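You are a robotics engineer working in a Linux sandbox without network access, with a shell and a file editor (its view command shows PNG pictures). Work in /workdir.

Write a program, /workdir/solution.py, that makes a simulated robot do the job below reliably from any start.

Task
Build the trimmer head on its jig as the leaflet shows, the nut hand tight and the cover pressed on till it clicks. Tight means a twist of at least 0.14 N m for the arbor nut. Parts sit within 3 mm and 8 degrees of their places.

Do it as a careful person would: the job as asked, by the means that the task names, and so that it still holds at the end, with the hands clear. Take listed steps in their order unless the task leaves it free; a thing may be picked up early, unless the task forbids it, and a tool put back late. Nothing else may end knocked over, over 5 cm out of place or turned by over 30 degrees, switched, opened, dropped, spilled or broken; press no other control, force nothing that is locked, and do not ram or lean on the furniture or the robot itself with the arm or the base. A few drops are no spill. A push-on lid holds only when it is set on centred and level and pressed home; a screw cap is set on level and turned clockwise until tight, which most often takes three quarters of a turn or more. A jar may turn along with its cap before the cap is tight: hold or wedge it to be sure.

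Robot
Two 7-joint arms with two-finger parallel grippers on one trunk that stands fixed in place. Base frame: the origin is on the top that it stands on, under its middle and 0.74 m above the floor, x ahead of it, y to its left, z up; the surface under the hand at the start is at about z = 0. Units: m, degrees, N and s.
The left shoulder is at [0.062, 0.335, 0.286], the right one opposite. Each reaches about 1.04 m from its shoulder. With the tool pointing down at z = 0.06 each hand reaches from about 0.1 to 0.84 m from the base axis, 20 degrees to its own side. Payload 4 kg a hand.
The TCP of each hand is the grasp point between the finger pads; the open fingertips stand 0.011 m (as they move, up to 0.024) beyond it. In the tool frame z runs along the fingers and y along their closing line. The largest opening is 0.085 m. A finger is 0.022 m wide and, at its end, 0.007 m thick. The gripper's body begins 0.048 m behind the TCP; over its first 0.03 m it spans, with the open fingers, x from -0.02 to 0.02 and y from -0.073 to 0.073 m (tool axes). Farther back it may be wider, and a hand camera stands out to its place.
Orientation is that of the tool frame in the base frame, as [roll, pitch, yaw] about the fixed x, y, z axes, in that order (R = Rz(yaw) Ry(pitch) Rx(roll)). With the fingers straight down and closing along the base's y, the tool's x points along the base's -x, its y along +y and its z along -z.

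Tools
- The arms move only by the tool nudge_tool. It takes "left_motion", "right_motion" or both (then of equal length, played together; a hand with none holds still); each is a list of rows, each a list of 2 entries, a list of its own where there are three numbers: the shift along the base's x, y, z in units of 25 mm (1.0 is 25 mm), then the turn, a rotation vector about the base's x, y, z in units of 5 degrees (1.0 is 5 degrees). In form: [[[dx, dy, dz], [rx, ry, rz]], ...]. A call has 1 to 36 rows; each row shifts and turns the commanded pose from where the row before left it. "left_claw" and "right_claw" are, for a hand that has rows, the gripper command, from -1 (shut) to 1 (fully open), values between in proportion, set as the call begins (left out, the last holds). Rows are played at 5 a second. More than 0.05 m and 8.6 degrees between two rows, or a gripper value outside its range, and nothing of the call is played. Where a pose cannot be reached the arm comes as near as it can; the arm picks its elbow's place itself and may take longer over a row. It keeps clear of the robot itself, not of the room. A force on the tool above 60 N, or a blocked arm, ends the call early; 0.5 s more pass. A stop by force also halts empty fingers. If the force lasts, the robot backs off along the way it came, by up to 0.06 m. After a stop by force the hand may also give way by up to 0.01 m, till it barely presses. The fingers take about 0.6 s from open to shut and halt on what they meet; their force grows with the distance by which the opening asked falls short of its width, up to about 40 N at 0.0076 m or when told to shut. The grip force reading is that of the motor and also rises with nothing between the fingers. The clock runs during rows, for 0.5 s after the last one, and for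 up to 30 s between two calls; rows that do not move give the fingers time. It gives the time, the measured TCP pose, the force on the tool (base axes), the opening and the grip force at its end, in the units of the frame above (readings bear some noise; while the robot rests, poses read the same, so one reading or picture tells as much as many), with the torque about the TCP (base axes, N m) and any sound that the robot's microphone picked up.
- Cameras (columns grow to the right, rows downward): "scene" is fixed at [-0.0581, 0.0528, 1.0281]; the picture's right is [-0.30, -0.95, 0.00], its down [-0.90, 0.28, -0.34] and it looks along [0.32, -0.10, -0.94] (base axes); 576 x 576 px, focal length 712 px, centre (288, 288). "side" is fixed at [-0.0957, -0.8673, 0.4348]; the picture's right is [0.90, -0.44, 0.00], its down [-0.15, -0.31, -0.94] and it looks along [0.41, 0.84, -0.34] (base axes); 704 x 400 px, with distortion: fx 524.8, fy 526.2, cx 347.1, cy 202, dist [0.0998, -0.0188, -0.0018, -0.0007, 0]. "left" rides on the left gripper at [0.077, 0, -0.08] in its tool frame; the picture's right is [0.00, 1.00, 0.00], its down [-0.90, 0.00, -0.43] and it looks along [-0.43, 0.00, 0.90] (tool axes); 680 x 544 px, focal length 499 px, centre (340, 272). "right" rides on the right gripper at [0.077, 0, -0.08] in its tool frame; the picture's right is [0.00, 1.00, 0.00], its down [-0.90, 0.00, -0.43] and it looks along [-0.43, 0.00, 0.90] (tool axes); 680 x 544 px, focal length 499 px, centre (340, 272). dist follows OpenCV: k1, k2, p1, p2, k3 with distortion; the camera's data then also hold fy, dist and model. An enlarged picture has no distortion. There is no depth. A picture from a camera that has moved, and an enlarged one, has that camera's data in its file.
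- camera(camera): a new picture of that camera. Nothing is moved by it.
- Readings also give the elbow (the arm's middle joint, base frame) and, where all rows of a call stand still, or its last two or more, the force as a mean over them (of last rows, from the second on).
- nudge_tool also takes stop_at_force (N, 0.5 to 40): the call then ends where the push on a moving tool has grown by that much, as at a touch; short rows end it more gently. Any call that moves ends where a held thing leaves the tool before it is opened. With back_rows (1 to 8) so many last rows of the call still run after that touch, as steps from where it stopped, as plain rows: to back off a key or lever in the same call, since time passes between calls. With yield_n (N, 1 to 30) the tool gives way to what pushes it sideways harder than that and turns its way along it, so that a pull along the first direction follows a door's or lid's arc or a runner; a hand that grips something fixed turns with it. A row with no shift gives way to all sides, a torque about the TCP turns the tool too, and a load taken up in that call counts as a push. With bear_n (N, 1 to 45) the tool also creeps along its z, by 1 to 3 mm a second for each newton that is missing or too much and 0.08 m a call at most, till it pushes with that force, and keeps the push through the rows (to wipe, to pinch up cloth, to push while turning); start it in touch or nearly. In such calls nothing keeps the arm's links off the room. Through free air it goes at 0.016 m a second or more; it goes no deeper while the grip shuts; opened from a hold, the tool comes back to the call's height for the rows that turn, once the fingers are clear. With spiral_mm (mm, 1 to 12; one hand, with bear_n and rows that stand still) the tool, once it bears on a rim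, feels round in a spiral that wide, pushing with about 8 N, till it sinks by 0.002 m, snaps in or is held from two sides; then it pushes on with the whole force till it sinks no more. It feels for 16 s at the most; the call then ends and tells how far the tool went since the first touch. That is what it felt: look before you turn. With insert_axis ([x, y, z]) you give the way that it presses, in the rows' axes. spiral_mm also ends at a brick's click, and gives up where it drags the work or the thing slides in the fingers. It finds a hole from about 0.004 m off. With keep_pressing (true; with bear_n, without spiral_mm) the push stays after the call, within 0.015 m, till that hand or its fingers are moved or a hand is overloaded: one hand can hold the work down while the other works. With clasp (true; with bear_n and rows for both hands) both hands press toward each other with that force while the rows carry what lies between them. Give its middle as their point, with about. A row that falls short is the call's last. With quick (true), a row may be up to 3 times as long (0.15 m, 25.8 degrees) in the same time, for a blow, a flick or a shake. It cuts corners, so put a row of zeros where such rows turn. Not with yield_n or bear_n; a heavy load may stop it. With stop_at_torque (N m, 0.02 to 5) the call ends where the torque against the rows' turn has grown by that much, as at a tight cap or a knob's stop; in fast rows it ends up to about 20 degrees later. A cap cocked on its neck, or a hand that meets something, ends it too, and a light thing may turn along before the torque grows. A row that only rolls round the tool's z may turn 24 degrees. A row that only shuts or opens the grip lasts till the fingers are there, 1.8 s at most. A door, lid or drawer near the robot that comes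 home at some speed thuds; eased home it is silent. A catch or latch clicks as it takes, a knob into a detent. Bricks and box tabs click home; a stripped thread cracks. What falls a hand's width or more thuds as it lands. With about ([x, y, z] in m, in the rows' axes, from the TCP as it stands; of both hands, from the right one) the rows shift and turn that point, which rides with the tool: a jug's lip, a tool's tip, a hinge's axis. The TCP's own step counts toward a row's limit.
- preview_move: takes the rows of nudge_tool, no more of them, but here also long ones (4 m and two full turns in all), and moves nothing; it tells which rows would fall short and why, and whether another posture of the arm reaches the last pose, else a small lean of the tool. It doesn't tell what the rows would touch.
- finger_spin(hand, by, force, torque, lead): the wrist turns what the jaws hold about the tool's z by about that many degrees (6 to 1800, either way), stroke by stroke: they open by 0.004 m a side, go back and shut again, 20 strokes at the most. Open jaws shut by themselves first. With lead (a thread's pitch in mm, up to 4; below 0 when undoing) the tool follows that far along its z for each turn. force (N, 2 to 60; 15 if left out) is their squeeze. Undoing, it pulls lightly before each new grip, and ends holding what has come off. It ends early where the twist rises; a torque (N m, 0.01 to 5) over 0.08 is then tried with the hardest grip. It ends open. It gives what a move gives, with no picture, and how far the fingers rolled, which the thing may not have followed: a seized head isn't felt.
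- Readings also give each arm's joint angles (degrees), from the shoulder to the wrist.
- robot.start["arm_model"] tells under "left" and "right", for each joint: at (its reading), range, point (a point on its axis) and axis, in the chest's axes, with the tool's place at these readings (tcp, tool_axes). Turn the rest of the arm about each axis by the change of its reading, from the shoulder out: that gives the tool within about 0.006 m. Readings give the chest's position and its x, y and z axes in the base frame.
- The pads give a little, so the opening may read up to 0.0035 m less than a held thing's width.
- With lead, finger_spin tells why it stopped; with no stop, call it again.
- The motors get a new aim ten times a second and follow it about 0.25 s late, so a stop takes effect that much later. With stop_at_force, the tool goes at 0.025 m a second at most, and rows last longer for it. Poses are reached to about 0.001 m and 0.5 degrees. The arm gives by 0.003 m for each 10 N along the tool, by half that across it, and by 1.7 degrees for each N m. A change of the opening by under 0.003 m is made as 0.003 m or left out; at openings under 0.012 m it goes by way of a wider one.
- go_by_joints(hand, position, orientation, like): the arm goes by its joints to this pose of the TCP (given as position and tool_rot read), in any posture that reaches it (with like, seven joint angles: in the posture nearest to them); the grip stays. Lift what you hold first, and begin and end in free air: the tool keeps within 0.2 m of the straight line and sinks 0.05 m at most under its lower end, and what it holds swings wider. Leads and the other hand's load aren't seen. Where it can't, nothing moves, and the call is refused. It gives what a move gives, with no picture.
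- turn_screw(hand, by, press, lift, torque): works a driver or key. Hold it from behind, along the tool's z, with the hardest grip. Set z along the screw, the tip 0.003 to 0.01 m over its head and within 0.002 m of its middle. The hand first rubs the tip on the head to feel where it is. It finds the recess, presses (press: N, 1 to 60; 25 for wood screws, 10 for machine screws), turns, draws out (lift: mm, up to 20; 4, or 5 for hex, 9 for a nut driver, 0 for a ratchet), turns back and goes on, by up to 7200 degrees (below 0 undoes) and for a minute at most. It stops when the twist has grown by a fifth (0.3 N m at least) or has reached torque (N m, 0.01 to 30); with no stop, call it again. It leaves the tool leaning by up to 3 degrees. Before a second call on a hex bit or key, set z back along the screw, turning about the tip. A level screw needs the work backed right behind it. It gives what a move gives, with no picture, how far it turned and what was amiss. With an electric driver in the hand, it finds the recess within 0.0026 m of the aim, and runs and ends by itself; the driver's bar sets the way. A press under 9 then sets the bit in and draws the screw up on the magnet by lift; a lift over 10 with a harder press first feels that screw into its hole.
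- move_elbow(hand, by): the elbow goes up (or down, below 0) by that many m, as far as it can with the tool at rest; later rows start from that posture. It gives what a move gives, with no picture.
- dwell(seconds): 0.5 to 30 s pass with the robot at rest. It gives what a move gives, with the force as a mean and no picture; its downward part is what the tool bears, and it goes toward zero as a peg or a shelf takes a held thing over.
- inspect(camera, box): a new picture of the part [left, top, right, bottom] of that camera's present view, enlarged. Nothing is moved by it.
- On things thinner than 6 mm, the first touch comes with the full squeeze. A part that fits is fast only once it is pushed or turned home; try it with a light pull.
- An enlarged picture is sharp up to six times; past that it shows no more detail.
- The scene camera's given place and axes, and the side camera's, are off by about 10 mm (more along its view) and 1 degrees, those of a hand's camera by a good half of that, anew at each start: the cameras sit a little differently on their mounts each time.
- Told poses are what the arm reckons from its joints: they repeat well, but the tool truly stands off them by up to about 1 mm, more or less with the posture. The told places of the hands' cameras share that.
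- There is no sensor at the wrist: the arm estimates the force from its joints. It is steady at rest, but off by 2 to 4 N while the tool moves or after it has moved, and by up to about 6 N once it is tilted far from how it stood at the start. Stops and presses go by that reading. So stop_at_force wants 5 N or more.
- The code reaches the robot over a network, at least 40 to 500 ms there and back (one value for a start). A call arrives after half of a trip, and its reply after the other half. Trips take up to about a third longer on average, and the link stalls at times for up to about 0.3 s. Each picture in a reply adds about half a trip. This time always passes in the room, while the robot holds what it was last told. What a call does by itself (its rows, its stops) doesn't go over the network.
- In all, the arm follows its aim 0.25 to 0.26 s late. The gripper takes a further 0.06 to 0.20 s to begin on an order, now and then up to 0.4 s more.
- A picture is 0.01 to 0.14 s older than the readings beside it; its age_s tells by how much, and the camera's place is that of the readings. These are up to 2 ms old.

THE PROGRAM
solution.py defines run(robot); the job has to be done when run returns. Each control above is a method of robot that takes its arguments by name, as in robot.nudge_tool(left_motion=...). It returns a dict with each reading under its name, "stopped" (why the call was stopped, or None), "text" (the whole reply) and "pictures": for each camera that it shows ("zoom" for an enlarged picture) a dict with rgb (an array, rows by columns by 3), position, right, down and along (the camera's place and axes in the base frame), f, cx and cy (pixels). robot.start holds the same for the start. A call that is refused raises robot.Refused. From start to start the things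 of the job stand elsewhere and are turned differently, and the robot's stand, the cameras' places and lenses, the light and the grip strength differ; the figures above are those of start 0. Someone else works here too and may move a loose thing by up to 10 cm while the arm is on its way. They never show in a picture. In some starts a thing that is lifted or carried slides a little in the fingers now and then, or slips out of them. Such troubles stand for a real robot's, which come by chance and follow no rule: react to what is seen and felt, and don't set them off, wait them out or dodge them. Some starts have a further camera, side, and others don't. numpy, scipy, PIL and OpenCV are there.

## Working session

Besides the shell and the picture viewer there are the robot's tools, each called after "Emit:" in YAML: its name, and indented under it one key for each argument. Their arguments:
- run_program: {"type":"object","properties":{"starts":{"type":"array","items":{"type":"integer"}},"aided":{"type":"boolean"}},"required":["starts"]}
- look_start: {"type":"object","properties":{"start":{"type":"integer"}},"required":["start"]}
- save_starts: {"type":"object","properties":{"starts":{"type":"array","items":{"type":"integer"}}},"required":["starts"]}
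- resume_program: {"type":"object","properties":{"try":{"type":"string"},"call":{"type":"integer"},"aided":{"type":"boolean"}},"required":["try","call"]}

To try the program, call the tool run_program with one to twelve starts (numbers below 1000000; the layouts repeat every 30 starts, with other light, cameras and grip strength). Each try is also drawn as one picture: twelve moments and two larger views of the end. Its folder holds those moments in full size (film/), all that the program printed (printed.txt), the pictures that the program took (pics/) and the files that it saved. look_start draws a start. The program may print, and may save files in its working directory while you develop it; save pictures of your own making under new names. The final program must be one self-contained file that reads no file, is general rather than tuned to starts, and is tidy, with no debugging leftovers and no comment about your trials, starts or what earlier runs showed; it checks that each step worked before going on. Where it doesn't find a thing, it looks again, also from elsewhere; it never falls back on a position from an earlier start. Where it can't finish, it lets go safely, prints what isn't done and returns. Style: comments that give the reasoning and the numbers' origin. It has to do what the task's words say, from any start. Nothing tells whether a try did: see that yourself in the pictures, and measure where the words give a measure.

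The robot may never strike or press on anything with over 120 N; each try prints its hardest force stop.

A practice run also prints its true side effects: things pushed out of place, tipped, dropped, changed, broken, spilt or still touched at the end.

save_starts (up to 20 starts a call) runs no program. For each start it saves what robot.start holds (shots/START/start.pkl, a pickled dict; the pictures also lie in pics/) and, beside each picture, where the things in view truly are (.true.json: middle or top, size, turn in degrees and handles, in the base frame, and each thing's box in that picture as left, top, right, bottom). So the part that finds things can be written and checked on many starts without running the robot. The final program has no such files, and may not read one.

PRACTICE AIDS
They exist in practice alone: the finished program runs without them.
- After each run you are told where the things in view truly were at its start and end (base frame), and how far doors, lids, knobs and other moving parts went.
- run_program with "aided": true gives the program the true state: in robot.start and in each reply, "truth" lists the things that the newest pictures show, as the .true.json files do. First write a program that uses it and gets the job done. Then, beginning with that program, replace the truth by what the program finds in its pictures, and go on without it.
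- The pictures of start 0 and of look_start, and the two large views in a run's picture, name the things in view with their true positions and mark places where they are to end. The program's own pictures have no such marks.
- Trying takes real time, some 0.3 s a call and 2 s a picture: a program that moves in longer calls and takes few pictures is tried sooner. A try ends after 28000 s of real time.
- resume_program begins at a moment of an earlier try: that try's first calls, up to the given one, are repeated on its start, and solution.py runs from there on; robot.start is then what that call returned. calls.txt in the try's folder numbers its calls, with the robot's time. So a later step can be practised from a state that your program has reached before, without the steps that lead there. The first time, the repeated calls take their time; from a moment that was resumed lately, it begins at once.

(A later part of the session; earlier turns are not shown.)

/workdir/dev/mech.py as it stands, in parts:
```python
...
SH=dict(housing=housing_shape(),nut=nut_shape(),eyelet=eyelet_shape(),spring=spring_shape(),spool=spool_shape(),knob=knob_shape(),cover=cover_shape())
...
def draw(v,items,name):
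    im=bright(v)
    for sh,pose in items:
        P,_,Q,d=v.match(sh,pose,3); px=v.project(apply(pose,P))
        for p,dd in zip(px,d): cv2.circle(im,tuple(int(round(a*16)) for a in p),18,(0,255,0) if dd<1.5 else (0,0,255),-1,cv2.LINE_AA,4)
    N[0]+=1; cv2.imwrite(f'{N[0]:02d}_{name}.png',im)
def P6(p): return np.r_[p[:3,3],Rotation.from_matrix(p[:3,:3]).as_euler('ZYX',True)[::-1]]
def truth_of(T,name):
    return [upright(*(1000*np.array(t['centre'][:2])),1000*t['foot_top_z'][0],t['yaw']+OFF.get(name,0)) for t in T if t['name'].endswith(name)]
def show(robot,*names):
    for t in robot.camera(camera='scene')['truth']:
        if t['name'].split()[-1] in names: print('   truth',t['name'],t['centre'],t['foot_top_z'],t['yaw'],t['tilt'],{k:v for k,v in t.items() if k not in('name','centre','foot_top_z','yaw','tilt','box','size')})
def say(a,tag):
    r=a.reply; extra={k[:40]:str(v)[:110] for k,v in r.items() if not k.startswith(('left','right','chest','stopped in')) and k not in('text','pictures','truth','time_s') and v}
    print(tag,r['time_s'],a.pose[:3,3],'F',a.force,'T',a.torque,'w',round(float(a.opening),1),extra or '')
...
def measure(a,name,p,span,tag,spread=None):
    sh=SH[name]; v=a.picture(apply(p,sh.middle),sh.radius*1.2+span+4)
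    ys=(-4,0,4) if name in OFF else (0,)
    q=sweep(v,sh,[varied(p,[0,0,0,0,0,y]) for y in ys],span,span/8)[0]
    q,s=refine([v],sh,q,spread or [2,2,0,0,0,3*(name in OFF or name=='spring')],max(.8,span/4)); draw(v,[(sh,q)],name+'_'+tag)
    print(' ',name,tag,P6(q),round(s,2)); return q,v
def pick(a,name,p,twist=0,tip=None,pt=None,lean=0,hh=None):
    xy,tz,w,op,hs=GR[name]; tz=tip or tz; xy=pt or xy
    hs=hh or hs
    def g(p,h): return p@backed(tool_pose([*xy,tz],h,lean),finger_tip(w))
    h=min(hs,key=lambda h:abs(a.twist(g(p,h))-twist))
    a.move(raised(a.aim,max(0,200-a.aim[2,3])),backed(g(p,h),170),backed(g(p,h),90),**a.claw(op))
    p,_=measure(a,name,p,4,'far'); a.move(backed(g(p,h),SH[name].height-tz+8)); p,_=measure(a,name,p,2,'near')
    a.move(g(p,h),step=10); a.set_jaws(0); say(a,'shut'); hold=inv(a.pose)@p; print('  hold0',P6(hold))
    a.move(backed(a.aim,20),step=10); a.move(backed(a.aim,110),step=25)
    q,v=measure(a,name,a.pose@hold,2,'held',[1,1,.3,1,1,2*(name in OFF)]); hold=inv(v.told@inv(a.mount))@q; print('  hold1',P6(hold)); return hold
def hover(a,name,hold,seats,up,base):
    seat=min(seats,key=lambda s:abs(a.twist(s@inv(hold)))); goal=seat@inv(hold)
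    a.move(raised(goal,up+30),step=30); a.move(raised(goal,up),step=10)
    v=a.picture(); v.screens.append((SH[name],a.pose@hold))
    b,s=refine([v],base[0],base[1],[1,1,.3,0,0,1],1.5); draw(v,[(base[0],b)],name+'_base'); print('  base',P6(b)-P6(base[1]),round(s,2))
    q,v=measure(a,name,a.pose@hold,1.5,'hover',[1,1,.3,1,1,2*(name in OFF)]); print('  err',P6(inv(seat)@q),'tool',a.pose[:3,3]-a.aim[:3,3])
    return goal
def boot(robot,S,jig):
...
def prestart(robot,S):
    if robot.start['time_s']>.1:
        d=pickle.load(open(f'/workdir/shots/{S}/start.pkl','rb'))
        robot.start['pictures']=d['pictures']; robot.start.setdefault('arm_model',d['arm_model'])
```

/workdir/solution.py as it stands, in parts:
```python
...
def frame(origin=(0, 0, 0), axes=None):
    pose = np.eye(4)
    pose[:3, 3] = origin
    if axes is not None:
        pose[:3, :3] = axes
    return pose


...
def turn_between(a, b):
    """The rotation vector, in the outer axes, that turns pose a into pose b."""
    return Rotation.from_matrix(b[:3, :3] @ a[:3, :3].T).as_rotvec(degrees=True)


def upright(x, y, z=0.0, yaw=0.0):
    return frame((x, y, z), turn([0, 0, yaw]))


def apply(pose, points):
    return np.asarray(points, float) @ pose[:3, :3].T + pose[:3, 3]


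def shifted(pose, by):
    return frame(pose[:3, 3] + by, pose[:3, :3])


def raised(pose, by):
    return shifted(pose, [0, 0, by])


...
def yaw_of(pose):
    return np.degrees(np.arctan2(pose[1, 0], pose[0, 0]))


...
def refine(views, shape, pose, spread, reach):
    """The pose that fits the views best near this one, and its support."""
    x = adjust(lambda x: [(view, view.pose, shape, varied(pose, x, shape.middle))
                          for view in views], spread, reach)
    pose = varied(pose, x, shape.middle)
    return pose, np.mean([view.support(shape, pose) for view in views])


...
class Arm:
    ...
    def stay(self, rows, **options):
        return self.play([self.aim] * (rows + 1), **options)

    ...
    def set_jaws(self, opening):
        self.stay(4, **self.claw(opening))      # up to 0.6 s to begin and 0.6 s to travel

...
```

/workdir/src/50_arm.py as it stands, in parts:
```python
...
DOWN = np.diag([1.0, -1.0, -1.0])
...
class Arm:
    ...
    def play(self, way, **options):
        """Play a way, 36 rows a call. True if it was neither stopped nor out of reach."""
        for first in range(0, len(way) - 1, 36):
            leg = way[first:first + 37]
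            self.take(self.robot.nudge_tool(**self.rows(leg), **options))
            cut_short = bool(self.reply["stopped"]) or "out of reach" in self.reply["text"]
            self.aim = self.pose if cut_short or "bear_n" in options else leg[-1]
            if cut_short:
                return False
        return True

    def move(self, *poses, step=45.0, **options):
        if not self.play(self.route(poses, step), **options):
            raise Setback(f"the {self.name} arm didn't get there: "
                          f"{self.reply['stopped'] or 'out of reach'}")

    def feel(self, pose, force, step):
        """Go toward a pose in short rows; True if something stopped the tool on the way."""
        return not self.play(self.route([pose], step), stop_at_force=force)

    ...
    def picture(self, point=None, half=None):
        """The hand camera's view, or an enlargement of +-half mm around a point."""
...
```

```bash
cd /workdir && head -n 24 runs/013_start26/printed.txt | cut -c1-170
```

```text
  eyelet far [380.32  57.48   0.     0.     0.   -43.09] 1.0
  eyelet near [380.37  57.92   0.     0.     0.   -43.13] 1.0
shut 346.2 [387.   50.5  30.5] F [ 0.4 -1.  -0.3] T [0.21 0.06 0.17] w 7.2 
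  hold0 [  -6.72    0.82   31.36  179.9    30.1  -179.85]
  eyelet held [427.76  11.98 113.64  -0.15   0.71 -43.43] 0.77
  hold1 [  -7.64    0.04   30.71  179.83   29.4  -179.54]
  eyelet far [429.65 -70.94   0.     0.     0.   -42.98] 0.99
  eyelet near [429.72 -71.27   0.     0.     0.   -43.07] 0.98
shut 366.9 [427.9 -73.4  31. ] F [0.8 0.2 0.6] T [-0.01  0.15  0.17] w 7.2 
  hold0 [  -0.02   -2.91   30.99 -179.8     0.2    -0.03]
  eyelet held [427.45 -72.82 129.22   0.24  -0.2  -42.68] 0.8
  hold1 [   0.07    0.17   30.93 -179.65    0.38   -0.4 ]
  base [ 0.97 -0.12 -0.33  0.   -0.    0.22] 0.75
  eyelet hover [302.96  96.4   85.79   0.14   0.17   0.43] 0.83
  err [-1.66 -1.51 19.94  0.14  0.17  0.13] tool [-1.44 -1.48 -0.08]
feel 377.2 [303.4  96.8 111.8] F [ 1.  -1.   1.1] T [0.18 0.17 0.13] w 7.2 {'stopped': 'stopped in row 6 (right hand): the force on the tool changed by as much as was ask
[-1.34 -1.48 15.02]
   truth line eyelet [0.306, 0.098, 0.084] [0.072, 0.096] 90.0 46 {}
   truth line eyelet [0.305, 0.002, 0.073] [0.065, 0.081] 90.0 0 {}
  spring far [157.87  94.12   0.     0.     0.    89.95] 0.95
  spring near [157.99  94.27   0.     0.     0.    89.42] 0.93
shut 388.2 [157.2  94.4  33.5] F [-0.3 -1.2  0.5] T [ 0.2  -0.06  0.12] w 34.5 
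  hold0 [   0.05    0.66   33.5  -179.74   -0.12  -20.22]
  spring held [157.37  93.8  130.28   0.31   0.33  89.42] 0.95
```

```bash
cd /workdir && cat > dev/log.py <<'E'
_play=Arm.play
def play(self,way,**o):
    r=_play(self,way,**o)
    with open('moves.txt','a') as f: print(self.name[0],self.reply['time_s'],len(way)-1,'d',np.round(way[-1][:3,3]-way[0][:3,3],1),round(float(norm(turn_between(way[0],way[-1])))),'err',np.round(self.pose[:3,3]-way[-1][:3,3],1),np.round(turn_between(way[-1],self.pose),1),'F',self.force,round(float(self.opening),1),[k[-6:] for k in o],'STOP'*bool(self.reply['stopped']),file=f)
    return r
Arm.play=play
E
cat src/*.py dev/mech.py dev/log.py dev/m4.py > solution.py
```

```text
(no output)
```

Emit:
resume_program:
  try: "012_start26"
  call: 116
  aided: true

```text
start 26: the program ran to its end; ended at 433 s after 72 calls; force stops 0; side effects: none; picture: runs/014_start26/film.png
truly, at the start (base frame, m): head housing middle [0.405, 0.192, 0.018], turned -28.0 degrees; line eyelet middle [0.38, 0.058, 0.008], turned 47.0 degrees; line eyelet middle [0.211, -0.222, 0.008], turned 74.0 degrees; head spring middle [0.158, 0.094, 0.012], turned 90.0 degrees; wound spool middle [0.323, -0.089, 0.018], turned 12.0 degrees; bump knob middle [0.27, 0.149, 0.014], turned 5.0 degrees; arbor nut middle [0.288, 0.24, 0.008], turned -133.0 degrees; head cover middle [0.519, -0.173, 0.01], turned 100.0 degrees; leaflet middle [0.597, 0.127, 0.133], turned -91.0 degrees
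truly, at the end (base frame, m): head housing middle [0.305, 0.05, 0.063], turned 90.0 degrees; line eyelet middle [0.303, 0.088, 0.053], turned -126.0 degrees; line eyelet middle [0.305, 0.002, 0.073], turned 90.0 degrees; head spring middle [0.305, 0.05, 0.061], turned 81.0 degrees; wound spool middle [0.304, 0.05, 0.072], turned 21.0 degrees; bump knob middle [0.27, 0.149, 0.014], turned 5.0 degrees; arbor nut middle [0.305, 0.05, 0.061], turned -152.0 degrees; head cover middle [0.519, -0.173, 0.01], turned 100.0 degrees; leaflet middle [0.597, 0.127, 0.133], turned -91.0 degrees
2.49 15.01]
   truth line eyelet [0.303, 0.088, 0.053] [0.049, 0.056] 27.0 90 {}
   truth line eyelet [0.305, 0.002, 0.073] [0.065, 0.081] 90.0 0 {}
  spring far [157.84  94.17   0.     0.     0.    89.94] 0.94
  spring near [157.92  94.08   0.     0.     0.    89.52] 0.93
shut 388.6 [157.6  93.5  33.8] F [ 0.9 -0.6 -0.3] T [0.09 0.2  0.13] w 34.5 
  hold0 [   0.65    0.04   33.8  -179.91    0.03  -19.82]
  spring held [157.63  94.85 130.18   0.28   0.36  89.52] 0.96
  hold1 [   0.84    0.15   33.42 -179.6    -0.4   -19.78]
  base [ 0.71  0.04 -0.28  0.    0.    0.35] 0.81
  spring hover [304.66  49.12  80.38  -0.1    0.57  80.28] 0.96
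  err [-0.82  0.06 30.53 -0.1   0.57 -0.02] tool [-0.15 -0.27  0.44]
feel 400.2 [304.6  49.3  82.9] F [ 1.3 -0.9  0.7] T [0.06 0.24 0.13] w 34.5 {'stopped': 'stopped in row 20 (right hand): the force on the tool changed by as much as was asked; the commanded pose now '}
[ 0.55  0.23 -0.36]
   truth head spring [0.305, 0.05, 0.061] [0.049, 0.073] 81.0 0 {}
bear 402.7 [304.6  49.3  82.4] F [-0.5 -4.2 10.7] T [0.17 0.2  0.04] w 34.5 
[ 0.55  0.23 -0.86]
   truth head spring [0.305, 0.05, 0.061] [0.049, 0.073] 81.0 0 {}
   truth head spring [0.305, 0.05, 0.061] [0.049, 0.073] 82.0 0 {}
  spring seated [305.58  50.8   49.82   0.11  -0.02  80.59] 0.84
  spool far [322.91 -88.82   0.     0.     0.    12.  ] 0.86
  spool near [323.21 -88.9    0.     0.     0.    12.  ] 0.7
shut 414.4 [323.1 -87.9  47.2] F [ 0.2 -0.9 10.5] T [-0.11 -0.01  0.05] w 24.0 
  hold0 [ -0.97   0.78  47.19 179.73  -0.16  40.2 ]
  spool held [322.5  -88.49 126.19  -0.33   0.31  12.  ] 0.87
  hold1 [ -0.41   0.23  46.59 179.54  -0.4   40.25]
  base [ 0.54 -0.02 -0.15 -0.   -0.    0.2 ] 0.91
  spool hover [304.65  50.33  81.01  -0.14  -0.4   20.15] 0.88
  err [-0.06  0.45 25.16 -0.14 -0.4  -0.15] tool [-0.58  0.37 -4.94]
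feel 426.5 [303.9  50.  102.6] F [ 1.2 -1.4  0.9] T [0.18 0.23 0.12] w 24.0 {'stopped': 'stopped in row 16 (right hand): the force on the tool changed by as much as was asked; the commanded pose now '}
[-0.78  0.07  0.16]
   truth head spring [0.305, 0.05, 0.061] [0.049, 0.073] 81.0 0 {}
   truth wound spool [0.304, 0.05, 0.073] [0.055, 0.092] 21.0 1 {}
bear 428.9 [304.4  50.4 102.2] F [ 0.1 -4.5 11.1] T [0.39 0.39 0.16] w 24.0 
[-0.28  0.47 -0.24]
   truth wound spool [0.304, 0.051, 0.073] [0.054, 0.092] 21.0 1 {}
   truth wound spool [0.304, 0.05, 0.072] [0.052, 0.092] 21.0 3 {}
  spool seated [304.05  50.37  54.96   2.1   -0.38  20.73] 0.81
```

```bash
cd /workdir && sed 's/  */ /g' runs/014_start26/moves.txt
```

```text
r 341.8 24 d [ 59.1 355.2 -288.2] 139 err [-0.4 -0.5 0.1] [-0. -0.4 0.1] F [-0.3 -0.8 -0.2] 22.8 ['t_claw'] 
r 343.1 2 d [-27.5 25.2 -65.4] 0 err [-0.7 -0.9 0.1] [-0.1 -0.1 -0.1] F [-1.4 -0.9 0.2] 22.8 [] 
r 344.4 2 d [ -5.3 5.1 -12.6] 0 err [ 1.5 -1.5 2. ] [-0.2 -0.4 0.1] F [ 2.2 -2.1 5.1] 23.1 [] 
r 346.2 4 d [0. 0. 0.] 0 err [-0.5 -0.6 0.2] [-0.2 -0.4 0.1] F [ 1. -0.8 0.1] 7.2 ['t_claw'] 
r 347.4 3 d [ 7.3 -6.8 17.3] 0 err [ 0.1 -1.4 0.8] [-0.2 -0.4 0.1] F [-1.2 0. -0.5] 7.2 [] 
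r 349.1 5 d [ 40.2 -37.6 95.3] 0 err [-0.6 -1.7 1.4] [ 0.1 -0.1 -0. ] F [-0.5 -0.2 -0.7] 7.2 [] 
r 350.9 5 d [ 2.2 -83.3 -106.8] 1 err [-0.1 -1.5 0.6] [ 0.3 -0.2 0.1] F [-0.5 -0.8 -0.8] 7.2 [] 
r 352.4 4 d [ 0. 0. -7.] 0 err [-0.7 -1.1 1.5] [ 0.3 -0.2 0.1] F [-0.9 0.5 2.6] 7.2 ['_force'] 
r 354.0 4 d [0. 0. 0.] 0 err [-0.8 -0.8 0.4] [ 0.3 -0.2 0.1] F [-0.7 -0.5 0.1] 21.9 ['t_claw'] 
r 355.6 1 d [ 14.6 -13.5 34.7] 0 err [-1.3 -1.3 -0.2] [-0. -0.1 0. ] F [-1.1 -0.4 -0.4] 21.9 [] 
r 362.8 33 d [-21.2 19.8 55.3] 179 err [-1.5 -1.8 0.6] [-0.2 0.3 0.1] F [ 0.8 -0.2 1.1] 21.9 ['t_claw'] 
r 364.2 2 d [ -0.6 -0.5 -71. ] 0 err [-1.3 -2.4 0.6] [0.1 0.2 0.2] F [ 1.4 -2.1 0.3] 21.9 [] 
r 365.5 2 d [ -0.2 -0.4 -19. ] 0 err [-1.7 -2. 0.8] [0.1 0.2 0.4] F [0.5 0.9 0.6] 21.9 [] 
r 367.3 4 d [0. 0. 0.] 0 err [-1.7 -2. 0.9] [ 0.1 0.2 -0.1] F [0.2 1. 1.1] 7.2 ['t_claw'] 
r 368.5 3 d [ 0. 0. 20.] 0 err [-1.6 -1.6 0.9] [ 0.1 0.1 -0.1] F [1.6 0.4 0.1] 7.2 [] 
r 370.2 5 d [ 0. 0. 110.] 0 err [-1.9 -2. 0.7] [ 0.1 0.2 -0.1] F [ 0.4 0.5 -0.9] 7.2 [] 
r 373.6 8 d [-124.6 169. -13.4] 43 err [-1.1 -2.2 1.2] [ 0.1 0.1 -0. ] F [ 0.6 -0.5 0.7] 7.2 [] 
r 375.0 3 d [ 0. 0. -30.] 0 err [-1. -3.1 1.5] [ 0. 0.1 -0. ] F [ 1.5 -0.8 0.8] 7.2 [] 
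r 377.4 12 d [ 0. 0. -22.] 0 err [-1.2 -2.5 17. ] [ 0. 0.1 -0. ] F [ 0.6 -1.8 1.4] 7.2 ['_force'] STOP
r 379.4 4 d [0. 0. 0.] 0 err [0. 0. 0.] [0. 0. 0.] F [ 0.7 -1.8 0.8] 20.1 ['t_claw'] 
r 380.4 1 d [ 0. 0. 30.] 0 err [-0.1 -0.6 0.3] [ 0.1 -0. -0. ] F [ 0.1 -0.7 0.2] 20.1 [] 
r 383.8 13 d [-145.5 -1.7 -17.7] 70 err [-0.5 -0.5 -0.1] [-0.1 -0.1 0.3] F [0.8 0.1 0.1] 51.9 ['t_claw'] 
r 385.3 2 d [ -0.2 0.2 -68. ] 0 err [-0. -0.3 0.3] [-0. -0.1 0.3] F [0.5 0. 0.5] 51.9 [] 
r 386.8 3 d [ 0.1 -0.1 -22. ] 0 err [-0.3 -0.5 0.4] [-0. -0.1 0.2] F [ 0.9 -0.6 -0.4] 51.9 [] 
r 388.6 4 d [0. 0. 0.] 0 err [-0.3 -0.6 0.6] [-0. -0.1 0.2] F [ 0.9 -0.6 -0.3] 34.5 ['t_claw'] 
r 389.8 3 d [ 0. 0. 20.] 0 err [0.1 0. 0.7] [-0. -0.1 0.2] F [ 1.3 -0.7 -0.4] 34.5 [] 
r 391.4 5 d [ 0. 0. 110.] 0 err [-0.5 0. 0.6] [-0. -0.1 0.2] F [ 0.2 -0.6 -1.3] 34.5 [] 
r 393.7 6 d [146.1 -45. -19.9] 9 err [ 0.1 -0.5 0.8] [-0.2 0.1 -0. ] F [ 0.1 0. -0.1] 34.5 [] 
r 395.1 4 d [ 0. 0. -30.] 0 err [-0.1 -0.3 0.4] [-0.2 0.1 -0. ] F [1.2 0.1 1.9] 34.5 [] 
r 400.2 20 d [ 0. 0. -38.] 0 err [0.6 0.2 7.6] [-0.2 0.1 -0.1] F [ 1.3 -0.9 0.7] 34.5 ['_force'] STOP
r 402.7 8 d [0. 0. 0.] 0 err [ 0. 0. -0.5] [ 0.2 -0. 0.1] F [-0.5 -4.2 10.7] 34.5 ['bear_n'] 
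r 405.0 4 d [0. 0. 0.] 0 err [-0.2 -0.1 0. ] [0. 0. 0.] F [ 0.7 -0.8 -0.3] 45.9 ['t_claw'] 
r 406.0 2 d [ 0. 0. 50.] 0 err [-0.9 -0.9 -5.1] [ 0.1 -0. 0. ] F [ 1.4 -0.8 -0.2] 45.9 [] 
r 409.4 8 d [ 18.4 -138.3 6.1] 9 err [-1. 0.6 -6. ] [-0.1 -0.2 0.2] F [ 0.9 -1.4 0.5] 42.0 ['t_claw'] 
r 410.9 2 d [ -0.1 0.2 -71.5] 0 err [-1.3 -0.2 -5.8] [-0.2 -0.1 0.2] F [ 1. -0.9 0.1] 42.0 [] 
r 412.1 2 d [ 0.3 -0.1 -18.5] 0 err [-0.9 0.9 -3.5] [-0.1 -0.1 0.2] F [ 0.6 -0.1 5.3] 42.3 [] 
r 414.4 4 d [0. 0. 0.] 0 err [-0.1 1. -1.3] [ 0.3 -0.1 0.2] F [ 0.2 -0.9 10.5] 24.0 ['t_claw'] 
r 415.6 3 d [ 0. 0. 20.] 0 err [-0.7 0.7 -5.2] [ 0.1 -0.1 0.2] F [ 0.6 -0.6 -1.2] 24.0 [] 
r 417.3 5 d [ 0. 0. 110.] 0 err [-0.5 0.8 -5.2] [ 0.1 -0.1 0.2] F [ 0.8 -0.9 -1.1] 24.0 [] 
r 419.9 5 d [-18.5 138.8 -16. ] 9 err [ 0.6 -0. -5.6] [-0.1 -0.4 -0.2] F [ 0.7 -0.2 -0.6] 24.0 [] 
r 422.1 4 d [ 0. 0. -30.] 0 err [-0.6 0.4 -4.9] [-0.1 -0.4 -0.2] F [ 0.3 -0.9 0. ] 24.0 [] 
r 426.5 20 d [ 0. 0. -38.] 0 err [-0.8 0.1 8.2] [ 0.2 -0.1 -0. ] F [ 1.2 -1.4 0.9] 24.0 ['_force'] STOP
r 428.9 8 d [0. 0. 0.] 0 err [ 0.5 0.4 -0.4] [0.2 0.1 0.2] F [ 0.1 -4.5 11.1] 24.0 ['bear_n'] 
r 431.1 4 d [0. 0. 0.] 0 err [-0.1 -0.1 -0.1] [0. 0. 0.] F [ 1.1 -1.1 0.2] 36.3 ['t_claw'] 
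r 432.3 2 d [ 0. 0. 50.] 0 err [ 0. 0.3 -5.4] [-0.6 -0.2 -0. ] F [ 1. -0.6 0. ] 36.3 [] 
```

```bash
cd /workdir && grep -n "def run" -A32 runs/007_start0/solution.py | cut -c1-200 | head -60; cut -c1-150 runs/007_start0/printed.txt | head -70
```

```text
48:def run(robot):
49-    L=Arm(robot,'left');R=Arm(robot,'right')
50-    J=[304,-103,25]
51-    A,B=L,R
52-    B.go([330,SH[B.n][1]*1.3,360],0)
53-    a=A.az(J)
54-    A.go([304,-103,300],a);A.go([304,-103,110],0)
55-    ref=None
56-    for ax in range(3):
57-        for st in [0.2]*4+[-0.2]*7+[0.2]*3:
58-            d=np.zeros(3);d[ax]=st
59-            r=robot.nudge_tool(left_motion=[[list(d/25),[0,0,0]]])
60-            z=robot.inspect(camera='left',box=[260,240,420,368])['pictures']['zoom']
61-            g=z['rgb'].astype(np.float32).mean(2)
62-            if ref is None: ref=g
63-            sh,_=cv2.phaseCorrelate(ref.copy(),g.copy(),cv2.createHanningWindow((680,544),cv2.CV_32F))
64-            print(ax,st,np.array(r['left_position'])*1000,r['left_tool_rot'],'cam',z['position']*1000,z['along']*1000,'img mm',np.array(sh)/z['f']*165,r['left_contact_force'])
65-    A.last=r;A.sync()
66-    A.go([304,-103,200]);A.go([300,500,400],0);A.go([0,650,400],90)
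67-    A=R;P=[143,293,12];a=A.az(P);A.go([304,-103,200],0);A.go([P[0],P[1],160],a-90)
68-    for i,v in enumerate([(a-90,0,170),(a-130,-25,200),(a-130,20,170)]):
69-        A.look(P,*v); zoom(robot,A,P,26,f'spring_{i}')
70-    A.go([304,-103,200],0);A.go([300,-500,400],0);A.go([0,-650,400],-90)
71-    A=L;P=[18,-218,14];a=A.az(P);A.go([400,330,400],0);A.go([304,-103,200],0);A.go([100,-190,160],10)
72-    for i,v in enumerate([(10,-15,200),(30,-30,220),(30,-55,260)]):
73-        A.look(P,*v); zoom(robot,A,P,36,f'knob_{i}')
right -> [ 330. -429.  360.] 0 at [ 329.4 -428.5  358.7] -0.2 0.1 F [-0.5, 1.4, -0.4] w 0.0853 None [] t 5.2
left -> [ 304. -103.  300.] -61 at [ 304.4 -104.   300.3] -60.5 -0.0 F [0.4, -0.3, 0.1] w 0.0853 None [] t 8.9
left -> [ 304. -103.  110.] 0 at [ 304.  -103.   109.9] 0.0 0.1 F [-0.6, -1.0, 0.1] w 0.0853 None [] t 11.1
0 0.2 [ 303.9 -102.7  110.2] [180.0, -0.2, -0.2] cam [ 378.8 -103.3  191.2] [-427.9    1.4 -903.8] img mm [-0.  0.] [-0.5, -1.1, 0.1]
0 0.2 [ 303.9 -102.7  110.1] [180.0, -0.2, -0.2] cam [ 378.8 -103.3  191.1] [-428.     1.6 -903.7] img mm [0.06 0.03] [-0.5, -1.1, 0.1]
0 0.2 [ 305.  -103.2  110.3] [180.0, -0.2, -0.2] cam [ 379.8 -103.5  191.2] [-428.     1.6 -903.8] img mm [-0.29  1.04] [-0.6, -0.8, 0.5]
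0 0.2 [ 304.9 -103.1  110.2] [180.0, -0.2, -0.2] cam [ 379.7 -103.5  191.3] [-427.9    1.5 -903.8] img mm [-0.3   0.96] [-0.7, -0.8, 0.6]
0 -0.2 [ 304.8 -103.1  110.3] [180.0, -0.2, -0.2] cam [ 379.8 -103.5  191.3] [-427.9    1.5 -903.8] img mm [-0.3   0.96] [-0.6, -0.8, 0.5]
0 -0.2 [ 304.8 -103.1  110.3] [180.0, -0.2, -0.2] cam [ 379.7 -103.5  191.3] [-427.9    1.5 -903.8] img mm [-0.3   0.95] [-0.7, -0.8, 0.5]
0 -0.2 [ 304.  -102.9  110.1] [180.0, -0.2, -0.2] cam [ 378.7 -103.1  191.2] [-427.9    1.4 -903.8] img mm [ 0.06 -0.04] [-0.2, -1.1, 0.5]
0 -0.2 [ 304.1 -103.   110.2] [180.0, -0.2, -0.2] cam [ 378.8 -103.1  191.2] [-427.9    1.3 -903.8] img mm [0.01 0.06] [-0.2, -1.2, 0.5]
0 -0.2 [ 304.1 -103.   110.2] [180.0, -0.2, -0.2] cam [ 378.8 -103.1  191.2] [-428.     1.3 -903.8] img mm [0.03 0.06] [-0.2, -1.2, 0.5]
0 -0.2 [ 304.1 -103.   110.2] [180.0, -0.2, -0.2] cam [ 378.8 -103.1  191.2] [-427.9    1.3 -903.8] img mm [0.02 0.05] [-0.2, -1.2, 0.5]
0 -0.2 [ 304.1 -103.   110.2] [180.0, -0.2, -0.2] cam [ 378.8 -103.1  191.2] [-427.9    1.3 -903.8] img mm [0.02 0.06] [-0.2, -1.1, 0.6]
0 0.2 [ 304.1 -103.   110.2] [180.0, -0.2, -0.2] cam [ 378.8 -103.1  191.2] [-427.9    1.3 -903.8] img mm [0.02 0.06] [-0.2, -1.2, 0.5]
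0 0.2 [ 304.1 -103.   110.2] [180.0, -0.2, -0.2] cam [ 378.8 -103.1  191.2] [-428.     1.3 -903.8] img mm [0.03 0.05] [-0.2, -1.1, 0.5]
0 0.2 [ 304.1 -103.   110.2] [180.0, -0.2, -0.2] cam [ 378.8 -103.1  191.2] [-428.     1.3 -903.8] img mm [0.04 0.04] [-0.3, -1.1, 0.5]
1 0.2 [ 304.1 -103.   110.2] [180.0, -0.2, -0.2] cam [ 378.8 -103.1  191.2] [-427.9    1.4 -903.8] img mm [0.04 0.06] [-0.3, -1.1, 0.6]
1 0.2 [ 304.1 -103.   110.2] [180.0, -0.2, -0.2] cam [ 378.8 -103.1  191.2] [-427.9    1.3 -903.8] img mm [0.02 0.06] [-0.2, -1.1, 0.5]
1 0.2 [ 304.1 -103.   110.2] [180.0, -0.2, -0.2] cam [ 378.8 -103.1  191.2] [-427.9    1.3 -903.8] img mm [0.02 0.05] [-0.3, -1.1, 0.6]
1 0.2 [ 304.2 -101.9  110.2] [180.0, -0.2, -0.2] cam [ 379.1 -102.2  191.2] [-428.     1.5 -903.8] img mm [1.04 0.32] [0.0, -1.3, 0.7]
1 -0.2 [ 304.2 -102.   110.2] [180.0, -0.2, -0.2] cam [ 379.1 -102.3  191.1] [-428.1    1.7 -903.8] img mm [1.05 0.34] [0.0, -1.3, 0.7]
1 -0.2 [ 304.2 -102.   110.2] [180.0, -0.2, -0.2] cam [ 379.1 -102.3  191.2] [-428.     1.7 -903.8] img mm [1.02 0.33] [0.0, -1.4, 0.7]
1 -0.2 [ 303.8 -103.   110.1] [180.0, -0.2, -0.2] cam [ 378.8 -103.3  191.3] [-427.7    1.8 -903.9] img mm [-0.04  0.1 ] [0.2, -1.4, 0.6]
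1 -0.2 [ 303.9 -102.9  110.1] [180.0, -0.2, -0.2] cam [ 378.8 -103.2  191.3] [-427.7    1.6 -903.9] img mm [-0.01  0.08] [0.2, -1.5, 0.6]
1 -0.2 [ 303.9 -102.9  110.1] [180.0, -0.2, -0.2] cam [ 378.8 -103.2  191.3] [-427.7    1.6 -903.9] img mm [0.   0.08] [0.2, -1.4, 0.7]
1 -0.2 [ 303.9 -102.9  110.1] [180.0, -0.2, -0.2] cam [ 378.8 -103.2  191.3] [-427.7    1.6 -903.9] img mm [-0.    0.08] [0.1, -1.5, 0.6]
1 -0.2 [ 303.9 -102.9  110.1] [180.0, -0.2, -0.2] cam [ 378.8 -103.2  191.3] [-427.7    1.6 -903.9] img mm [-0.    0.08] [0.1, -1.5, 0.7]
1 0.2 [ 303.9 -102.9  110.1] [180.0, -0.2, -0.2] cam [ 378.8 -103.2  191.3] [-427.7    1.6 -903.9] img mm [0.   0.08] [0.1, -1.5, 0.7]
1 0.2 [ 303.9 -102.9  110.1] [180.0, -0.2, -0.2] cam [ 378.8 -103.2  191.3] [-427.7    1.6 -903.9] img mm [-0.01  0.08] [0.1, -1.5, 0.6]
1 0.2 [ 303.9 -102.9  110.1] [180.0, -0.2, -0.2] cam [ 378.8 -103.2  191.3] [-427.7    1.6 -903.9] img mm [0.01 0.08] [0.2, -1.4, 0.6]
2 0.2 [ 303.9 -102.9  110.1] [180.0, -0.2, -0.2] cam [ 378.8 -103.2  191.3] [-427.7    1.6 -903.9] img mm [-0.01  0.08] [0.1, -1.4, 0.6]
2 0.2 [ 303.9 -102.9  110.1] [180.0, -0.2, -0.2] cam [ 378.8 -103.2  191.3] [-427.7    1.7 -903.9] img mm [0.01 0.08] [0.1, -1.5, 0.6]
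2 0.2 [ 304.  -103.   111.1] [180.0, -0.2, -0.2] cam [ 378.8 -103.4  192.2] [-427.7    1.3 -903.9] img mm [-0.14 -0.47] [-0.1, -1.6, 0.0]
2 0.2 [ 304.  -102.9  110.9] [180.0, -0.2, -0.2] cam [ 378.8 -103.4  192.1] [-427.9    1.6 -903.8] img mm [-0.03 -0.43] [-0.1, -1.5, 0.0]
2 -0.2 [ 304.  -102.9  111. ] [180.0, -0.2, -0.2] cam [ 378.8 -103.4  192.1] [-427.8    1.5 -903.8] img mm [-0.05 -0.45] [-0.1, -1.5, 0.0]
2 -0.2 [ 304.  -102.9  111. ] [180.0, -0.2, -0.2] cam [ 378.8 -103.4  192.1] [-427.8    1.5 -903.8] img mm [-0.04 -0.44] [-0.1, -1.6, 0.0]
2 -0.2 [ 304.  -102.9  110. ] [180.0, -0.2, -0.2] cam [ 378.6 -103.2  190.8] [-428.3    1.8 -903.6] img mm [0.06 0.11] [0.0, -1.4, 0.0]
2 -0.2 [ 304.1 -102.9  110.2] [180.0, -0.2, -0.2] cam [ 378.7 -103.3  191. ] [-428.1    1.5 -903.7] img mm [-0.05  0.09] [0.0, -1.4, 0.0]
2 -0.2 [ 304.1 -102.9  110.1] [180.0, -0.2, -0.2] cam [ 378.7 -103.3  191. ] [-428.1    1.6 -903.7] img mm [-0.04  0.1 ] [-0.1, -1.4, 0.0]
2 -0.2 [ 304.1 -102.9  110.1] [180.0, -0.2, -0.2] cam [ 378.7 -103.3  191. ] [-428.1    1.5 -903.7] img mm [-0.04  0.09] [0.0, -1.4, 0.0]
2 -0.2 [ 304.1 -102.9  110.1] [180.0, -0.2, -0.2] cam [ 378.7 -103.3  191. ] [-428.2    1.5 -903.7] img mm [-0.05  0.08] [0.0, -1.4, 0.0]
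2 0.2 [ 304.1 -102.9  110.1] [180.0, -0.2, -0.2] cam [ 378.7 -103.3  191. ] [-428.1    1.5 -903.7] img mm [-0.04  0.1 ] [0.0, -1.4, 0.0]
2 0.2 [ 304.1 -102.9  110.1] [180.0, -0.2, -0.2] cam [ 378.7 -103.3  191. ] [-428.1    1.5 -903.7] img mm [-0.04  0.09] [0.0, -1.4, 0.0]
2 0.2 [ 304.1 -102.9  110.1] [180.0, -0.2, -0.2] cam [ 378.7 -103.3  191. ] [-428.1    1.5 -903.7] img mm [-0.02  0.1 ] [0.0, -1.4, 0.0]
left -> [ 304. -103.  200.] 0 at [ 303.8 -102.6  200.8] -0.1 -0.3 F [0.8, -0.9, 0.1] w 0.0853 None [] t 55.4
left -> [300. 500. 400.] 0 at [300.5 501.  398.9] 0.2 -0.0 F [0.4, -0.4, 0.2] w 0.0853 None [] t 59.4
left -> [  0. 650. 400.] 90 at [ 98.6 585.3 395.8] 74.4 5.9 F [3.7, -5.1, 6.2] w 0.0853 stopped in row 12 (left hand): the arm was blocked (hand on so
right -> [ 304. -103.  200.] 0 at [ 305.2 -104.1  200.3] 0.0 0.1 F [1.1, 0.6, -1.6] w 0.0853 None [] t 65.7
right -> [143. 293. 160.] -8 at [155.  262.8 161.6] -6.6 0.1 F [0.0, -0.2, 1.1] w 0.0853 None ['row 11 (row 11: the arm would meet the other arm; shor
right -> [127.34 295.09  90.61] -8 at [154.9 264.  161. ] -6.7 0.1 F [0.8, -0.1, 0.0] w 0.0853 None ['row 1 (row 1: the arm would meet the other arm; 
right -> [170.33 263.08 110.73] -48 at [170.6 262.7 110.8] -47.7 -25.4 F [0.5, -0.2, 0.3] w 0.0853 None [] t 72.3
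right -> [114.85 323.81  80.47] -48 at [149.8 285.   99.1] -47.4 -8.8 F [1.4, 1.1, -1.2] w 0.0853 None ["row 3 (row 3: the arm would meet the robot's 
right -> [ 304. -103.  200.] 0 at [ 304.  -104.2  200.6] 0.0 0.2 F [0.4, 1.6, 0.0] w 0.0853 None [] t 77.3
right -> [ 300. -500.  400.] 0 at [ 299.8 -500.6  400.4] -0.2 -0.0 F [1.2, -0.2, -1.6] w 0.0853 None [] t 80.4
right -> [   0. -650.  400.] -90 at [   0.7 -647.8  399.8] -90.3 -0.2 F [-0.3, 0.8, -0.9] w 0.0853 None [] t 83.4
Traceback (most recent call last):
  File "solution.py", line 71, in run
    A=L;P=[18,-218,14];a=A.az(P);A.go([400,330,400],0);A.go([304,-103,200],0);A.go([100,-190,160],10)
                                 ~~~~^^^^^^^^^^^^^^^^^
  File "solution.py", line 28, in go
    s.last=s.r.nudge_tool(**{s.n+'_motion':rows[:36]},**kw); rows=rows[36:]
           ~~~~~~~~~~~~~~^^^^^^^^^^^^^^^^^^^^^^^^^^^^^^^^^^
```

```bash
cd /workdir && grep " 370.2 s" runs/014_start26/calls.txt; sed -i 's/self.aim = self.pose if cut_short or "bear_n" in options else leg\[-1\]/self.aim = self.pose/' src/50_arm.py; cat > dev/m5.py <<'E'
def run(robot):
    prestart(robot,26)
    L,R,T=boot(robot,26,None)
    a=R; J=a.jig; H=J@upright(0.8,0,45); rng=np.random.default_rng(0); E=SH['eyelet']
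    hold=frame([0,0.1,30.9],DOWN)
    def look():
        v=a.picture(); v.screens.append((E,a.pose@hold))
        b,s=refine([v],SH['housing'],H,[1,1,.3,0,0,1],1.5)
        z=a.picture(apply(a.pose@hold,E.middle),18); q,s2=refine([z],E,a.pose@hold,[1,1,.3,1,1,2],1)
        return P6(inv(b@upright(0,48,20))@q),inv(z.told@inv(a.mount))@q
    seat=H@upright(0,48,20); a.move(raised(seat@inv(hold),40))
    for i in range(26):
        off=np.r_[rng.uniform(-1.4,1.4,2),0]; g=shifted(seat@inv(hold),off)
        a.move(raised(g,19)); e,hold=look(); p0=a.pose
        st=a.feel(raised(a.pose,-9),5,1.5); e2,_=look()
        print(i,e[[0,1,2,5]].round(1),'->',e2[[0,1,2]].round(1),'STOP'*st,a.force.round(0),hold[:3,3].round(1))
        a.move(raised(a.pose,12))
E
cat src/*.py dev/mech.py dev/log.py dev/m5.py > solution.py
```

```text
137 370.2 s nudge_tool
```

Emit:
resume_program:
  try: "014_start26"
  call: 137

```text
start 26: the program ran to its end; ended at 492 s after 183 calls; force stops 0; side effects: head eyelet is still touched; picture: runs/015_start26/film.png
truly, at the start (base frame, m): head housing middle [0.405, 0.192, 0.018], turned -28.0 degrees; line eyelet middle [0.38, 0.058, 0.008], turned 47.0 degrees; line eyelet middle [0.211, -0.222, 0.008], turned 74.0 degrees; head spring middle [0.158, 0.094, 0.012], turned 90.0 degrees; wound spool middle [0.323, -0.089, 0.018], turned 12.0 degrees; bump knob middle [0.27, 0.149, 0.014], turned 5.0 degrees; arbor nut middle [0.288, 0.24, 0.008], turned -133.0 degrees; head cover middle [0.519, -0.173, 0.01], turned 100.0 degrees; leaflet middle [0.597, 0.127, 0.133], turned -91.0 degrees
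truly, at the end (base frame, m): head housing middle [0.305, 0.05, 0.063], turned 90.0 degrees; line eyelet middle [0.305, 0.097, 0.093], turned 90.0 degrees; line eyelet middle [0.305, 0.002, 0.073], turned 90.0 degrees; head spring middle [0.158, 0.094, 0.012], turned 90.0 degrees; wound spool middle [0.323, -0.089, 0.018], turned 12.0 degrees; bump knob middle [0.27, 0.149, 0.014], turned 5.0 degrees; arbor nut middle [0.305, 0.05, 0.061], turned -151.0 degrees; head cover middle [0.519, -0.173, 0.01], turned 100.0 degrees; leaflet middle [0.597, 0.127, 0.133], turned -91.0 degrees
0 [-1.2 -0.6 19.1  0.6] -> [-1.5 -0.1  9.4]  [ 1. -1.  0.] [-0.3  0.2 30.7]
1 [-1.4 -1.7 18.3  0.1] -> [-1.7 -0.8 10. ]  [2. 2. 2.] [-0.4  0.2 30.9]
2 [ 0.8  2.6 18.7 -0.1] -> [ 0.9  2.3 14.5] STOP [-0.  0.  1.] [-0.6  0.2 31.2]
3 [ 0.4  1.1 18.6 -0.2] -> [ 0.2  0.9 14.1] STOP [ 1. -0.  1.] [-0.8  0.2 31.5]
4 [ 0.3  1.5 19.2  0.7] -> [ 0.7  1.8 14.6] STOP [ 1. -1.  1.] [-0.6  0.4 31.1]
5 [ 1.  -1.1 19.7 -0.8] -> [ 1.3 -0.8 14.8] STOP [ 2. -0.  2.] [-0.3  0.1 30.7]
6 [ 1.5 -0.7 19.4 -0.2] -> [ 1.8 -0.6 15. ] STOP [ 1. -0.  0.] [-0.2  0.1 30.5]
7 [ 0.5 -0.9 19.2 -0.1] -> [-0.5 -0.5 10.2]  [-2. -0.  1.] [-0.1  0.1 30.4]
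8 [ 0.2  1.2 19.2 -0. ] -> [ 0.   1.5 15.2] STOP [ 0. -0.  0.] [-0.1  0.2 30.3]
9 [-0.8 -0.1 19.  -0.1] -> [-1.  -0.   9.4]  [-0. -1.  0.] [-0.2  0.2 30.6]
10 [-1.8 -0.1 19.3  0. ] -> [-1.3 -0.4 10.2]  [ 0.  0. -0.] [-0.3  0.2 30.6]
11 [-0.2  0.8 19.4  0.1] -> [-0.1  0.4 13.9] STOP [ 0. -0.  1.] [-0.2  0.2 30.5]
12 [-0.2  0.3 19.   0.1] -> [ 0.   0.6 14.3] STOP [ 1. -1.  1.] [-0.2  0.2 30.5]
13 [ 1.8  1.3 19.6  0.5] -> [ 2.4  1.7 16.1] STOP [1. 0. 2.] [ 0.5  0.2 29.3]
14 [ 0.5  0.9 20.  -0.3] -> [ 0.1  1.4 16.3] STOP [0. 0. 0.] [ 0.7  0.2 29. ]
15 [ 0.   0.5 18.8  0.1] -> [0.2 0.1 9.7]  [ 2. -1.  1.] [ 0.7  0.2 29. ]
16 [-1.4  1.3 19.2 -0.4] -> [-1.3  1.4 17.4] STOP [ 1. -2.  2.] [ 1.2  0.2 28.3]
17 [-0.4  0.2 19.4  0.3] -> [0.1 0.1 9.9]  [ 0. -1.  1.] [ 1.   0.2 28.7]
18 [-0.4  1.6 19.4 -0.1] -> [-0.3  1.9 17. ] STOP [-0. -0.  0.] [ 1.2  0.2 28.3]
19 [ 1.3 -0.4 19.7 -0.1] -> [ 0.9 -0.1 10.8]  [ 0. -0.  0.] [ 1.2  0.3 28.1]
20 [ 0.1 -0.2 18.7  0.3] -> [ 0.2 -0.1  9.6]  [ 2. -2.  1.] [ 1.3  0.3 28.1]
21 [ 0.2 -0.1 19.   0.1] -> [ 0.6 -0.1 10.3]  [ 2. -0.  0.] [ 1.6  0.3 27.6]
22 [-0.6  1.4 19.  -0. ] -> [-0.5  1.7 18.1] STOP [ 0. -1.  1.] [ 1.6  0.3 27.5]
23 [-1.1  0.5 19.  -0.5] -> [-1.   1.  18.2] STOP [ 2. -1.  1.] [ 1.6  0.7 27.6]
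24 [-0.9  1.3 19.9 -0.1] -> [-0.8  1.3 18.2] STOP [ 2. -2.  0.] [ 1.7  0.7 27.4]
25 [ 0.6 -0.3 18.4  0.4] -> [ 0.7 -0.   9.5]  [ 2. -1.  2.] [ 1.7  0.3 27.4]
```

```bash
cd /workdir && cat > dev/m6.py <<'E'
def run(robot):
    prestart(robot,26)
    L,R,T=boot(robot,26,None)
    a=R; J=a.jig; H=J@upright(0.7,0,45); E=SH['eyelet']
    hold=frame([0,0.1,30.9],DOWN)
    g=H@upright(0,48,20)@inv(hold); a.move(raised(g,40)); a.move(raised(g,22))
    z=a.picture(apply(H,[0,48,38]),24); q,s=refine([z],E,a.pose@hold,[1,1,.3,1,1,2],1); z.screens.append((E,q)); b,s2=refine([z],SH['housing'],H,[1,1,0,0,0,.3],1)
    draw(z,[(SH['housing'],b)],'slot'); print(P6(inv(H)@b),s,s2)
    hold=inv(z.told@inv(a.mount))@q; goal=b@upright(0,47.8,20)@inv(hold); a.move(raised(goal,19))
    a.feel(raised(goal,-2),6,2); say(a,'feel'); print(a.pose[:3,3]-goal[:3,3])
    a.set_jaws(20); a.move(raised(a.aim,30)); show(robot,'eyelet')
    for name,z,op in (('spring',49,46),('spool',54,36),('knob',77,56),('cover',80,64)):
        hold=pick(a,name,truth_of(T,name)[0])
        goal=hover(a,name,hold,[H@upright(0,0,z-45,y) for y in range(0,360,20)],34,(SH['housing'],H))
        a.feel(raised(goal,-10),6,2); say(a,'feel'); print(a.pose[:3,3]-goal[:3,3]); show(robot,name)
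        a.stay(8,bear_n=12); say(a,'bear'); print(a.pose[:3,3]-goal[:3,3]); show(robot,name)
        if name=='cover':
            for f in (20,30,45):
                a.stay(8,bear_n=f); say(a,'bear'); show(robot,name)
        a.set_jaws(op); a.move(raised(a.aim,50)); show(robot,name)
        measure(a,name,J@upright(0,0,z,yaw_of(a.pose@hold)),4,'seated',[1,1,5,2,2,2])
E
sed -i "s/    print(' ',name,tag,P6(q),round(s,2)); return q,v/    if tag=='seated': print(' ',name,tag,P6(q),round(s,2))\n    return q,v/; s/; print('  hold0',P6(hold))//; s/str(v)\[:110\]/str(v)[:60]/" dev/mech.py
cat src/*.py dev/mech.py dev/log.py dev/m6.py > solution.py
```

```text
(no output)
```

Emit:
resume_program:
  try: "014_start26"
  call: 137
  aided: true

```text
start 26: the program ran to its end; ended at 493 s after 98 calls; force stops 0; side effects: none; picture: runs/016_start26/film.png
truly, at the start (base frame, m): head housing middle [0.405, 0.192, 0.018], turned -28.0 degrees; line eyelet middle [0.38, 0.058, 0.008], turned 47.0 degrees; line eyelet middle [0.211, -0.222, 0.008], turned 74.0 degrees; head spring middle [0.158, 0.094, 0.012], turned 90.0 degrees; wound spool middle [0.323, -0.089, 0.018], turned 12.0 degrees; bump knob middle [0.27, 0.149, 0.014], turned 5.0 degrees; arbor nut middle [0.288, 0.24, 0.008], turned -133.0 degrees; head cover middle [0.519, -0.173, 0.01], turned 100.0 degrees; leaflet middle [0.597, 0.127, 0.133], turned -91.0 degrees
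truly, at the end (base frame, m): head housing middle [0.305, 0.05, 0.063], turned 90.0 degrees; line eyelet middle [0.306, 0.098, 0.073], turned 90.0 degrees; line eyelet middle [0.305, 0.002, 0.073], turned 90.0 degrees; head spring middle [0.306, 0.05, 0.061], turned 81.0 degrees; wound spool middle [0.306, 0.05, 0.071], turned 21.0 degrees; bump knob middle [0.306, 0.05, 0.092], turned 0.0 degrees; arbor nut middle [0.305, 0.05, 0.061], turned -152.0 degrees; head cover middle [0.305, 0.05, 0.086], turned 140.0 degrees; leaflet middle [0.597, 0.127, 0.133], turned -91.0 degrees
T [0.07 0.12 0.11] w 23.7 {'stopped': 'stopped in row 22 (right hand): the force on the tool change'}
[ 0.44 -0.73 -0.72]
   truth wound spool [0.306, 0.049, 0.071] [0.054, 0.089] 21.0 0 {}
bear 429.1 [306.6  50.7 102.3] F [-1.8 -3.1 10. ] T [0.1  0.03 0.21] w 23.7 
[ 0.74 -0.13 -0.92]
   truth wound spool [0.306, 0.05, 0.071] [0.054, 0.089] 21.0 0 {}
   truth wound spool [0.306, 0.05, 0.071] [0.054, 0.089] 20.0 0 {}
  spool seated [305.96  49.75  54.02  -0.15   0.35  20.67] 0.77
shut 439.6 [270.3 149.3  28. ] F [ 0.5 -0.6  0.7] T [-0.01  0.03  0.07] w 44.1 
  hold1 [   0.28    0.22   27.72 -179.97   -0.39   60.  ]
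  base [-0.25  0.15 -0.18  0.    0.    0.15] 0.66
  err [ 0.61  1.05 34.06 -0.14 -0.14 -0.4 ] tool [0. 0. 0.]
feel 450.0 [305.8  50.4 111.6] F [ 2.2 -0.1 -0.7] T [0.04 0.33 0.08] w 44.1 {'stopped': 'stopped in row 17 (right hand): the force on the tool change'}
[0.76 0.59 6.03]
   truth bump knob [0.306, 0.05, 0.098] [0.083, 0.112] 0.0 1 {}
bear 452.4 [306.5  51.  108.2] F [-0.5 -2.1 11.4] T [-0.13  0.17  0.16] w 44.1 
[1.46 1.19 2.63]
   truth bump knob [0.307, 0.051, 0.094] [0.08, 0.108] 0.0 1 {}
   truth bump knob [0.307, 0.051, 0.094] [0.08, 0.108] 0.0 1 {}
  knob seated [306.97  50.89  80.25  -0.06  -0.32   0.69] 0.81
shut 465.6 [ 519.  -173.7   29.9] F [0.6 1.2 2.1] T [-0.16 -0.06  0.09] w 51.9 
  hold1 [  -0.02    0.22   29.52 -179.41   -0.19  -79.55]
  base [-0.14  0.28 -0.1   0.    0.   -0.17] 0.6
  err [ 0.05 -0.21 34.07 -0.23 -0.05  0.25] tool [0. 0. 0.]
feel 479.1 [305.4  49.2 108. ] F [1.7 0.4 1.7] T [-0.11  0.3   0.12] w 51.9 {'stopped': 'stopped in row 22 (right hand): the force on the tool change'}
[ 0.15 -0.56 -2.37]
   truth head cover [0.306, 0.049, 0.088] [0.078, 0.098] 140.0 0 {}
bear 481.5 [305.6  49.5 108. ] F [ 0.2 -1.9 11.7] T [-0.18  0.38  0.15] w 51.9 
[ 0.35 -0.26 -2.37]
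   truth head cover [0.306, 0.05, 0.088] [0.078, 0.098] 140.0 1 {}
bear 483.9 [305.8  50.  107. ] F [-1.5 -3.5 19.4] T [-0.33  0.33  0.03] w 51.9 
   truth head cover [0.306, 0.05, 0.087] [0.077, 0.096] 140.0 0 {}
bear 486.3 [306.   50.5 105.9] F [-2.  -4.7 29.7] T [-0.38  0.44  0.17] w 51.9 
   truth head cover [0.306, 0.05, 0.086] [0.077, 0.096] 140.0 0 {}
bear 488.7 [305.5  50.2 104.5] F [ -5.1 -10.4  44.4] T [-0.49  0.56  0.18] w 51.9 {'heard': 'snap'}
   truth head cover [0.305, 0.05, 0.086] [0.076, 0.095] 140.0 0 {}
   truth head cover [0.305, 0.05, 0.086] [0.076, 0.095] 140.0 0 {}
  cover seated [307.48  50.36  80.69   0.39   0.33 140.34] 0.39
```

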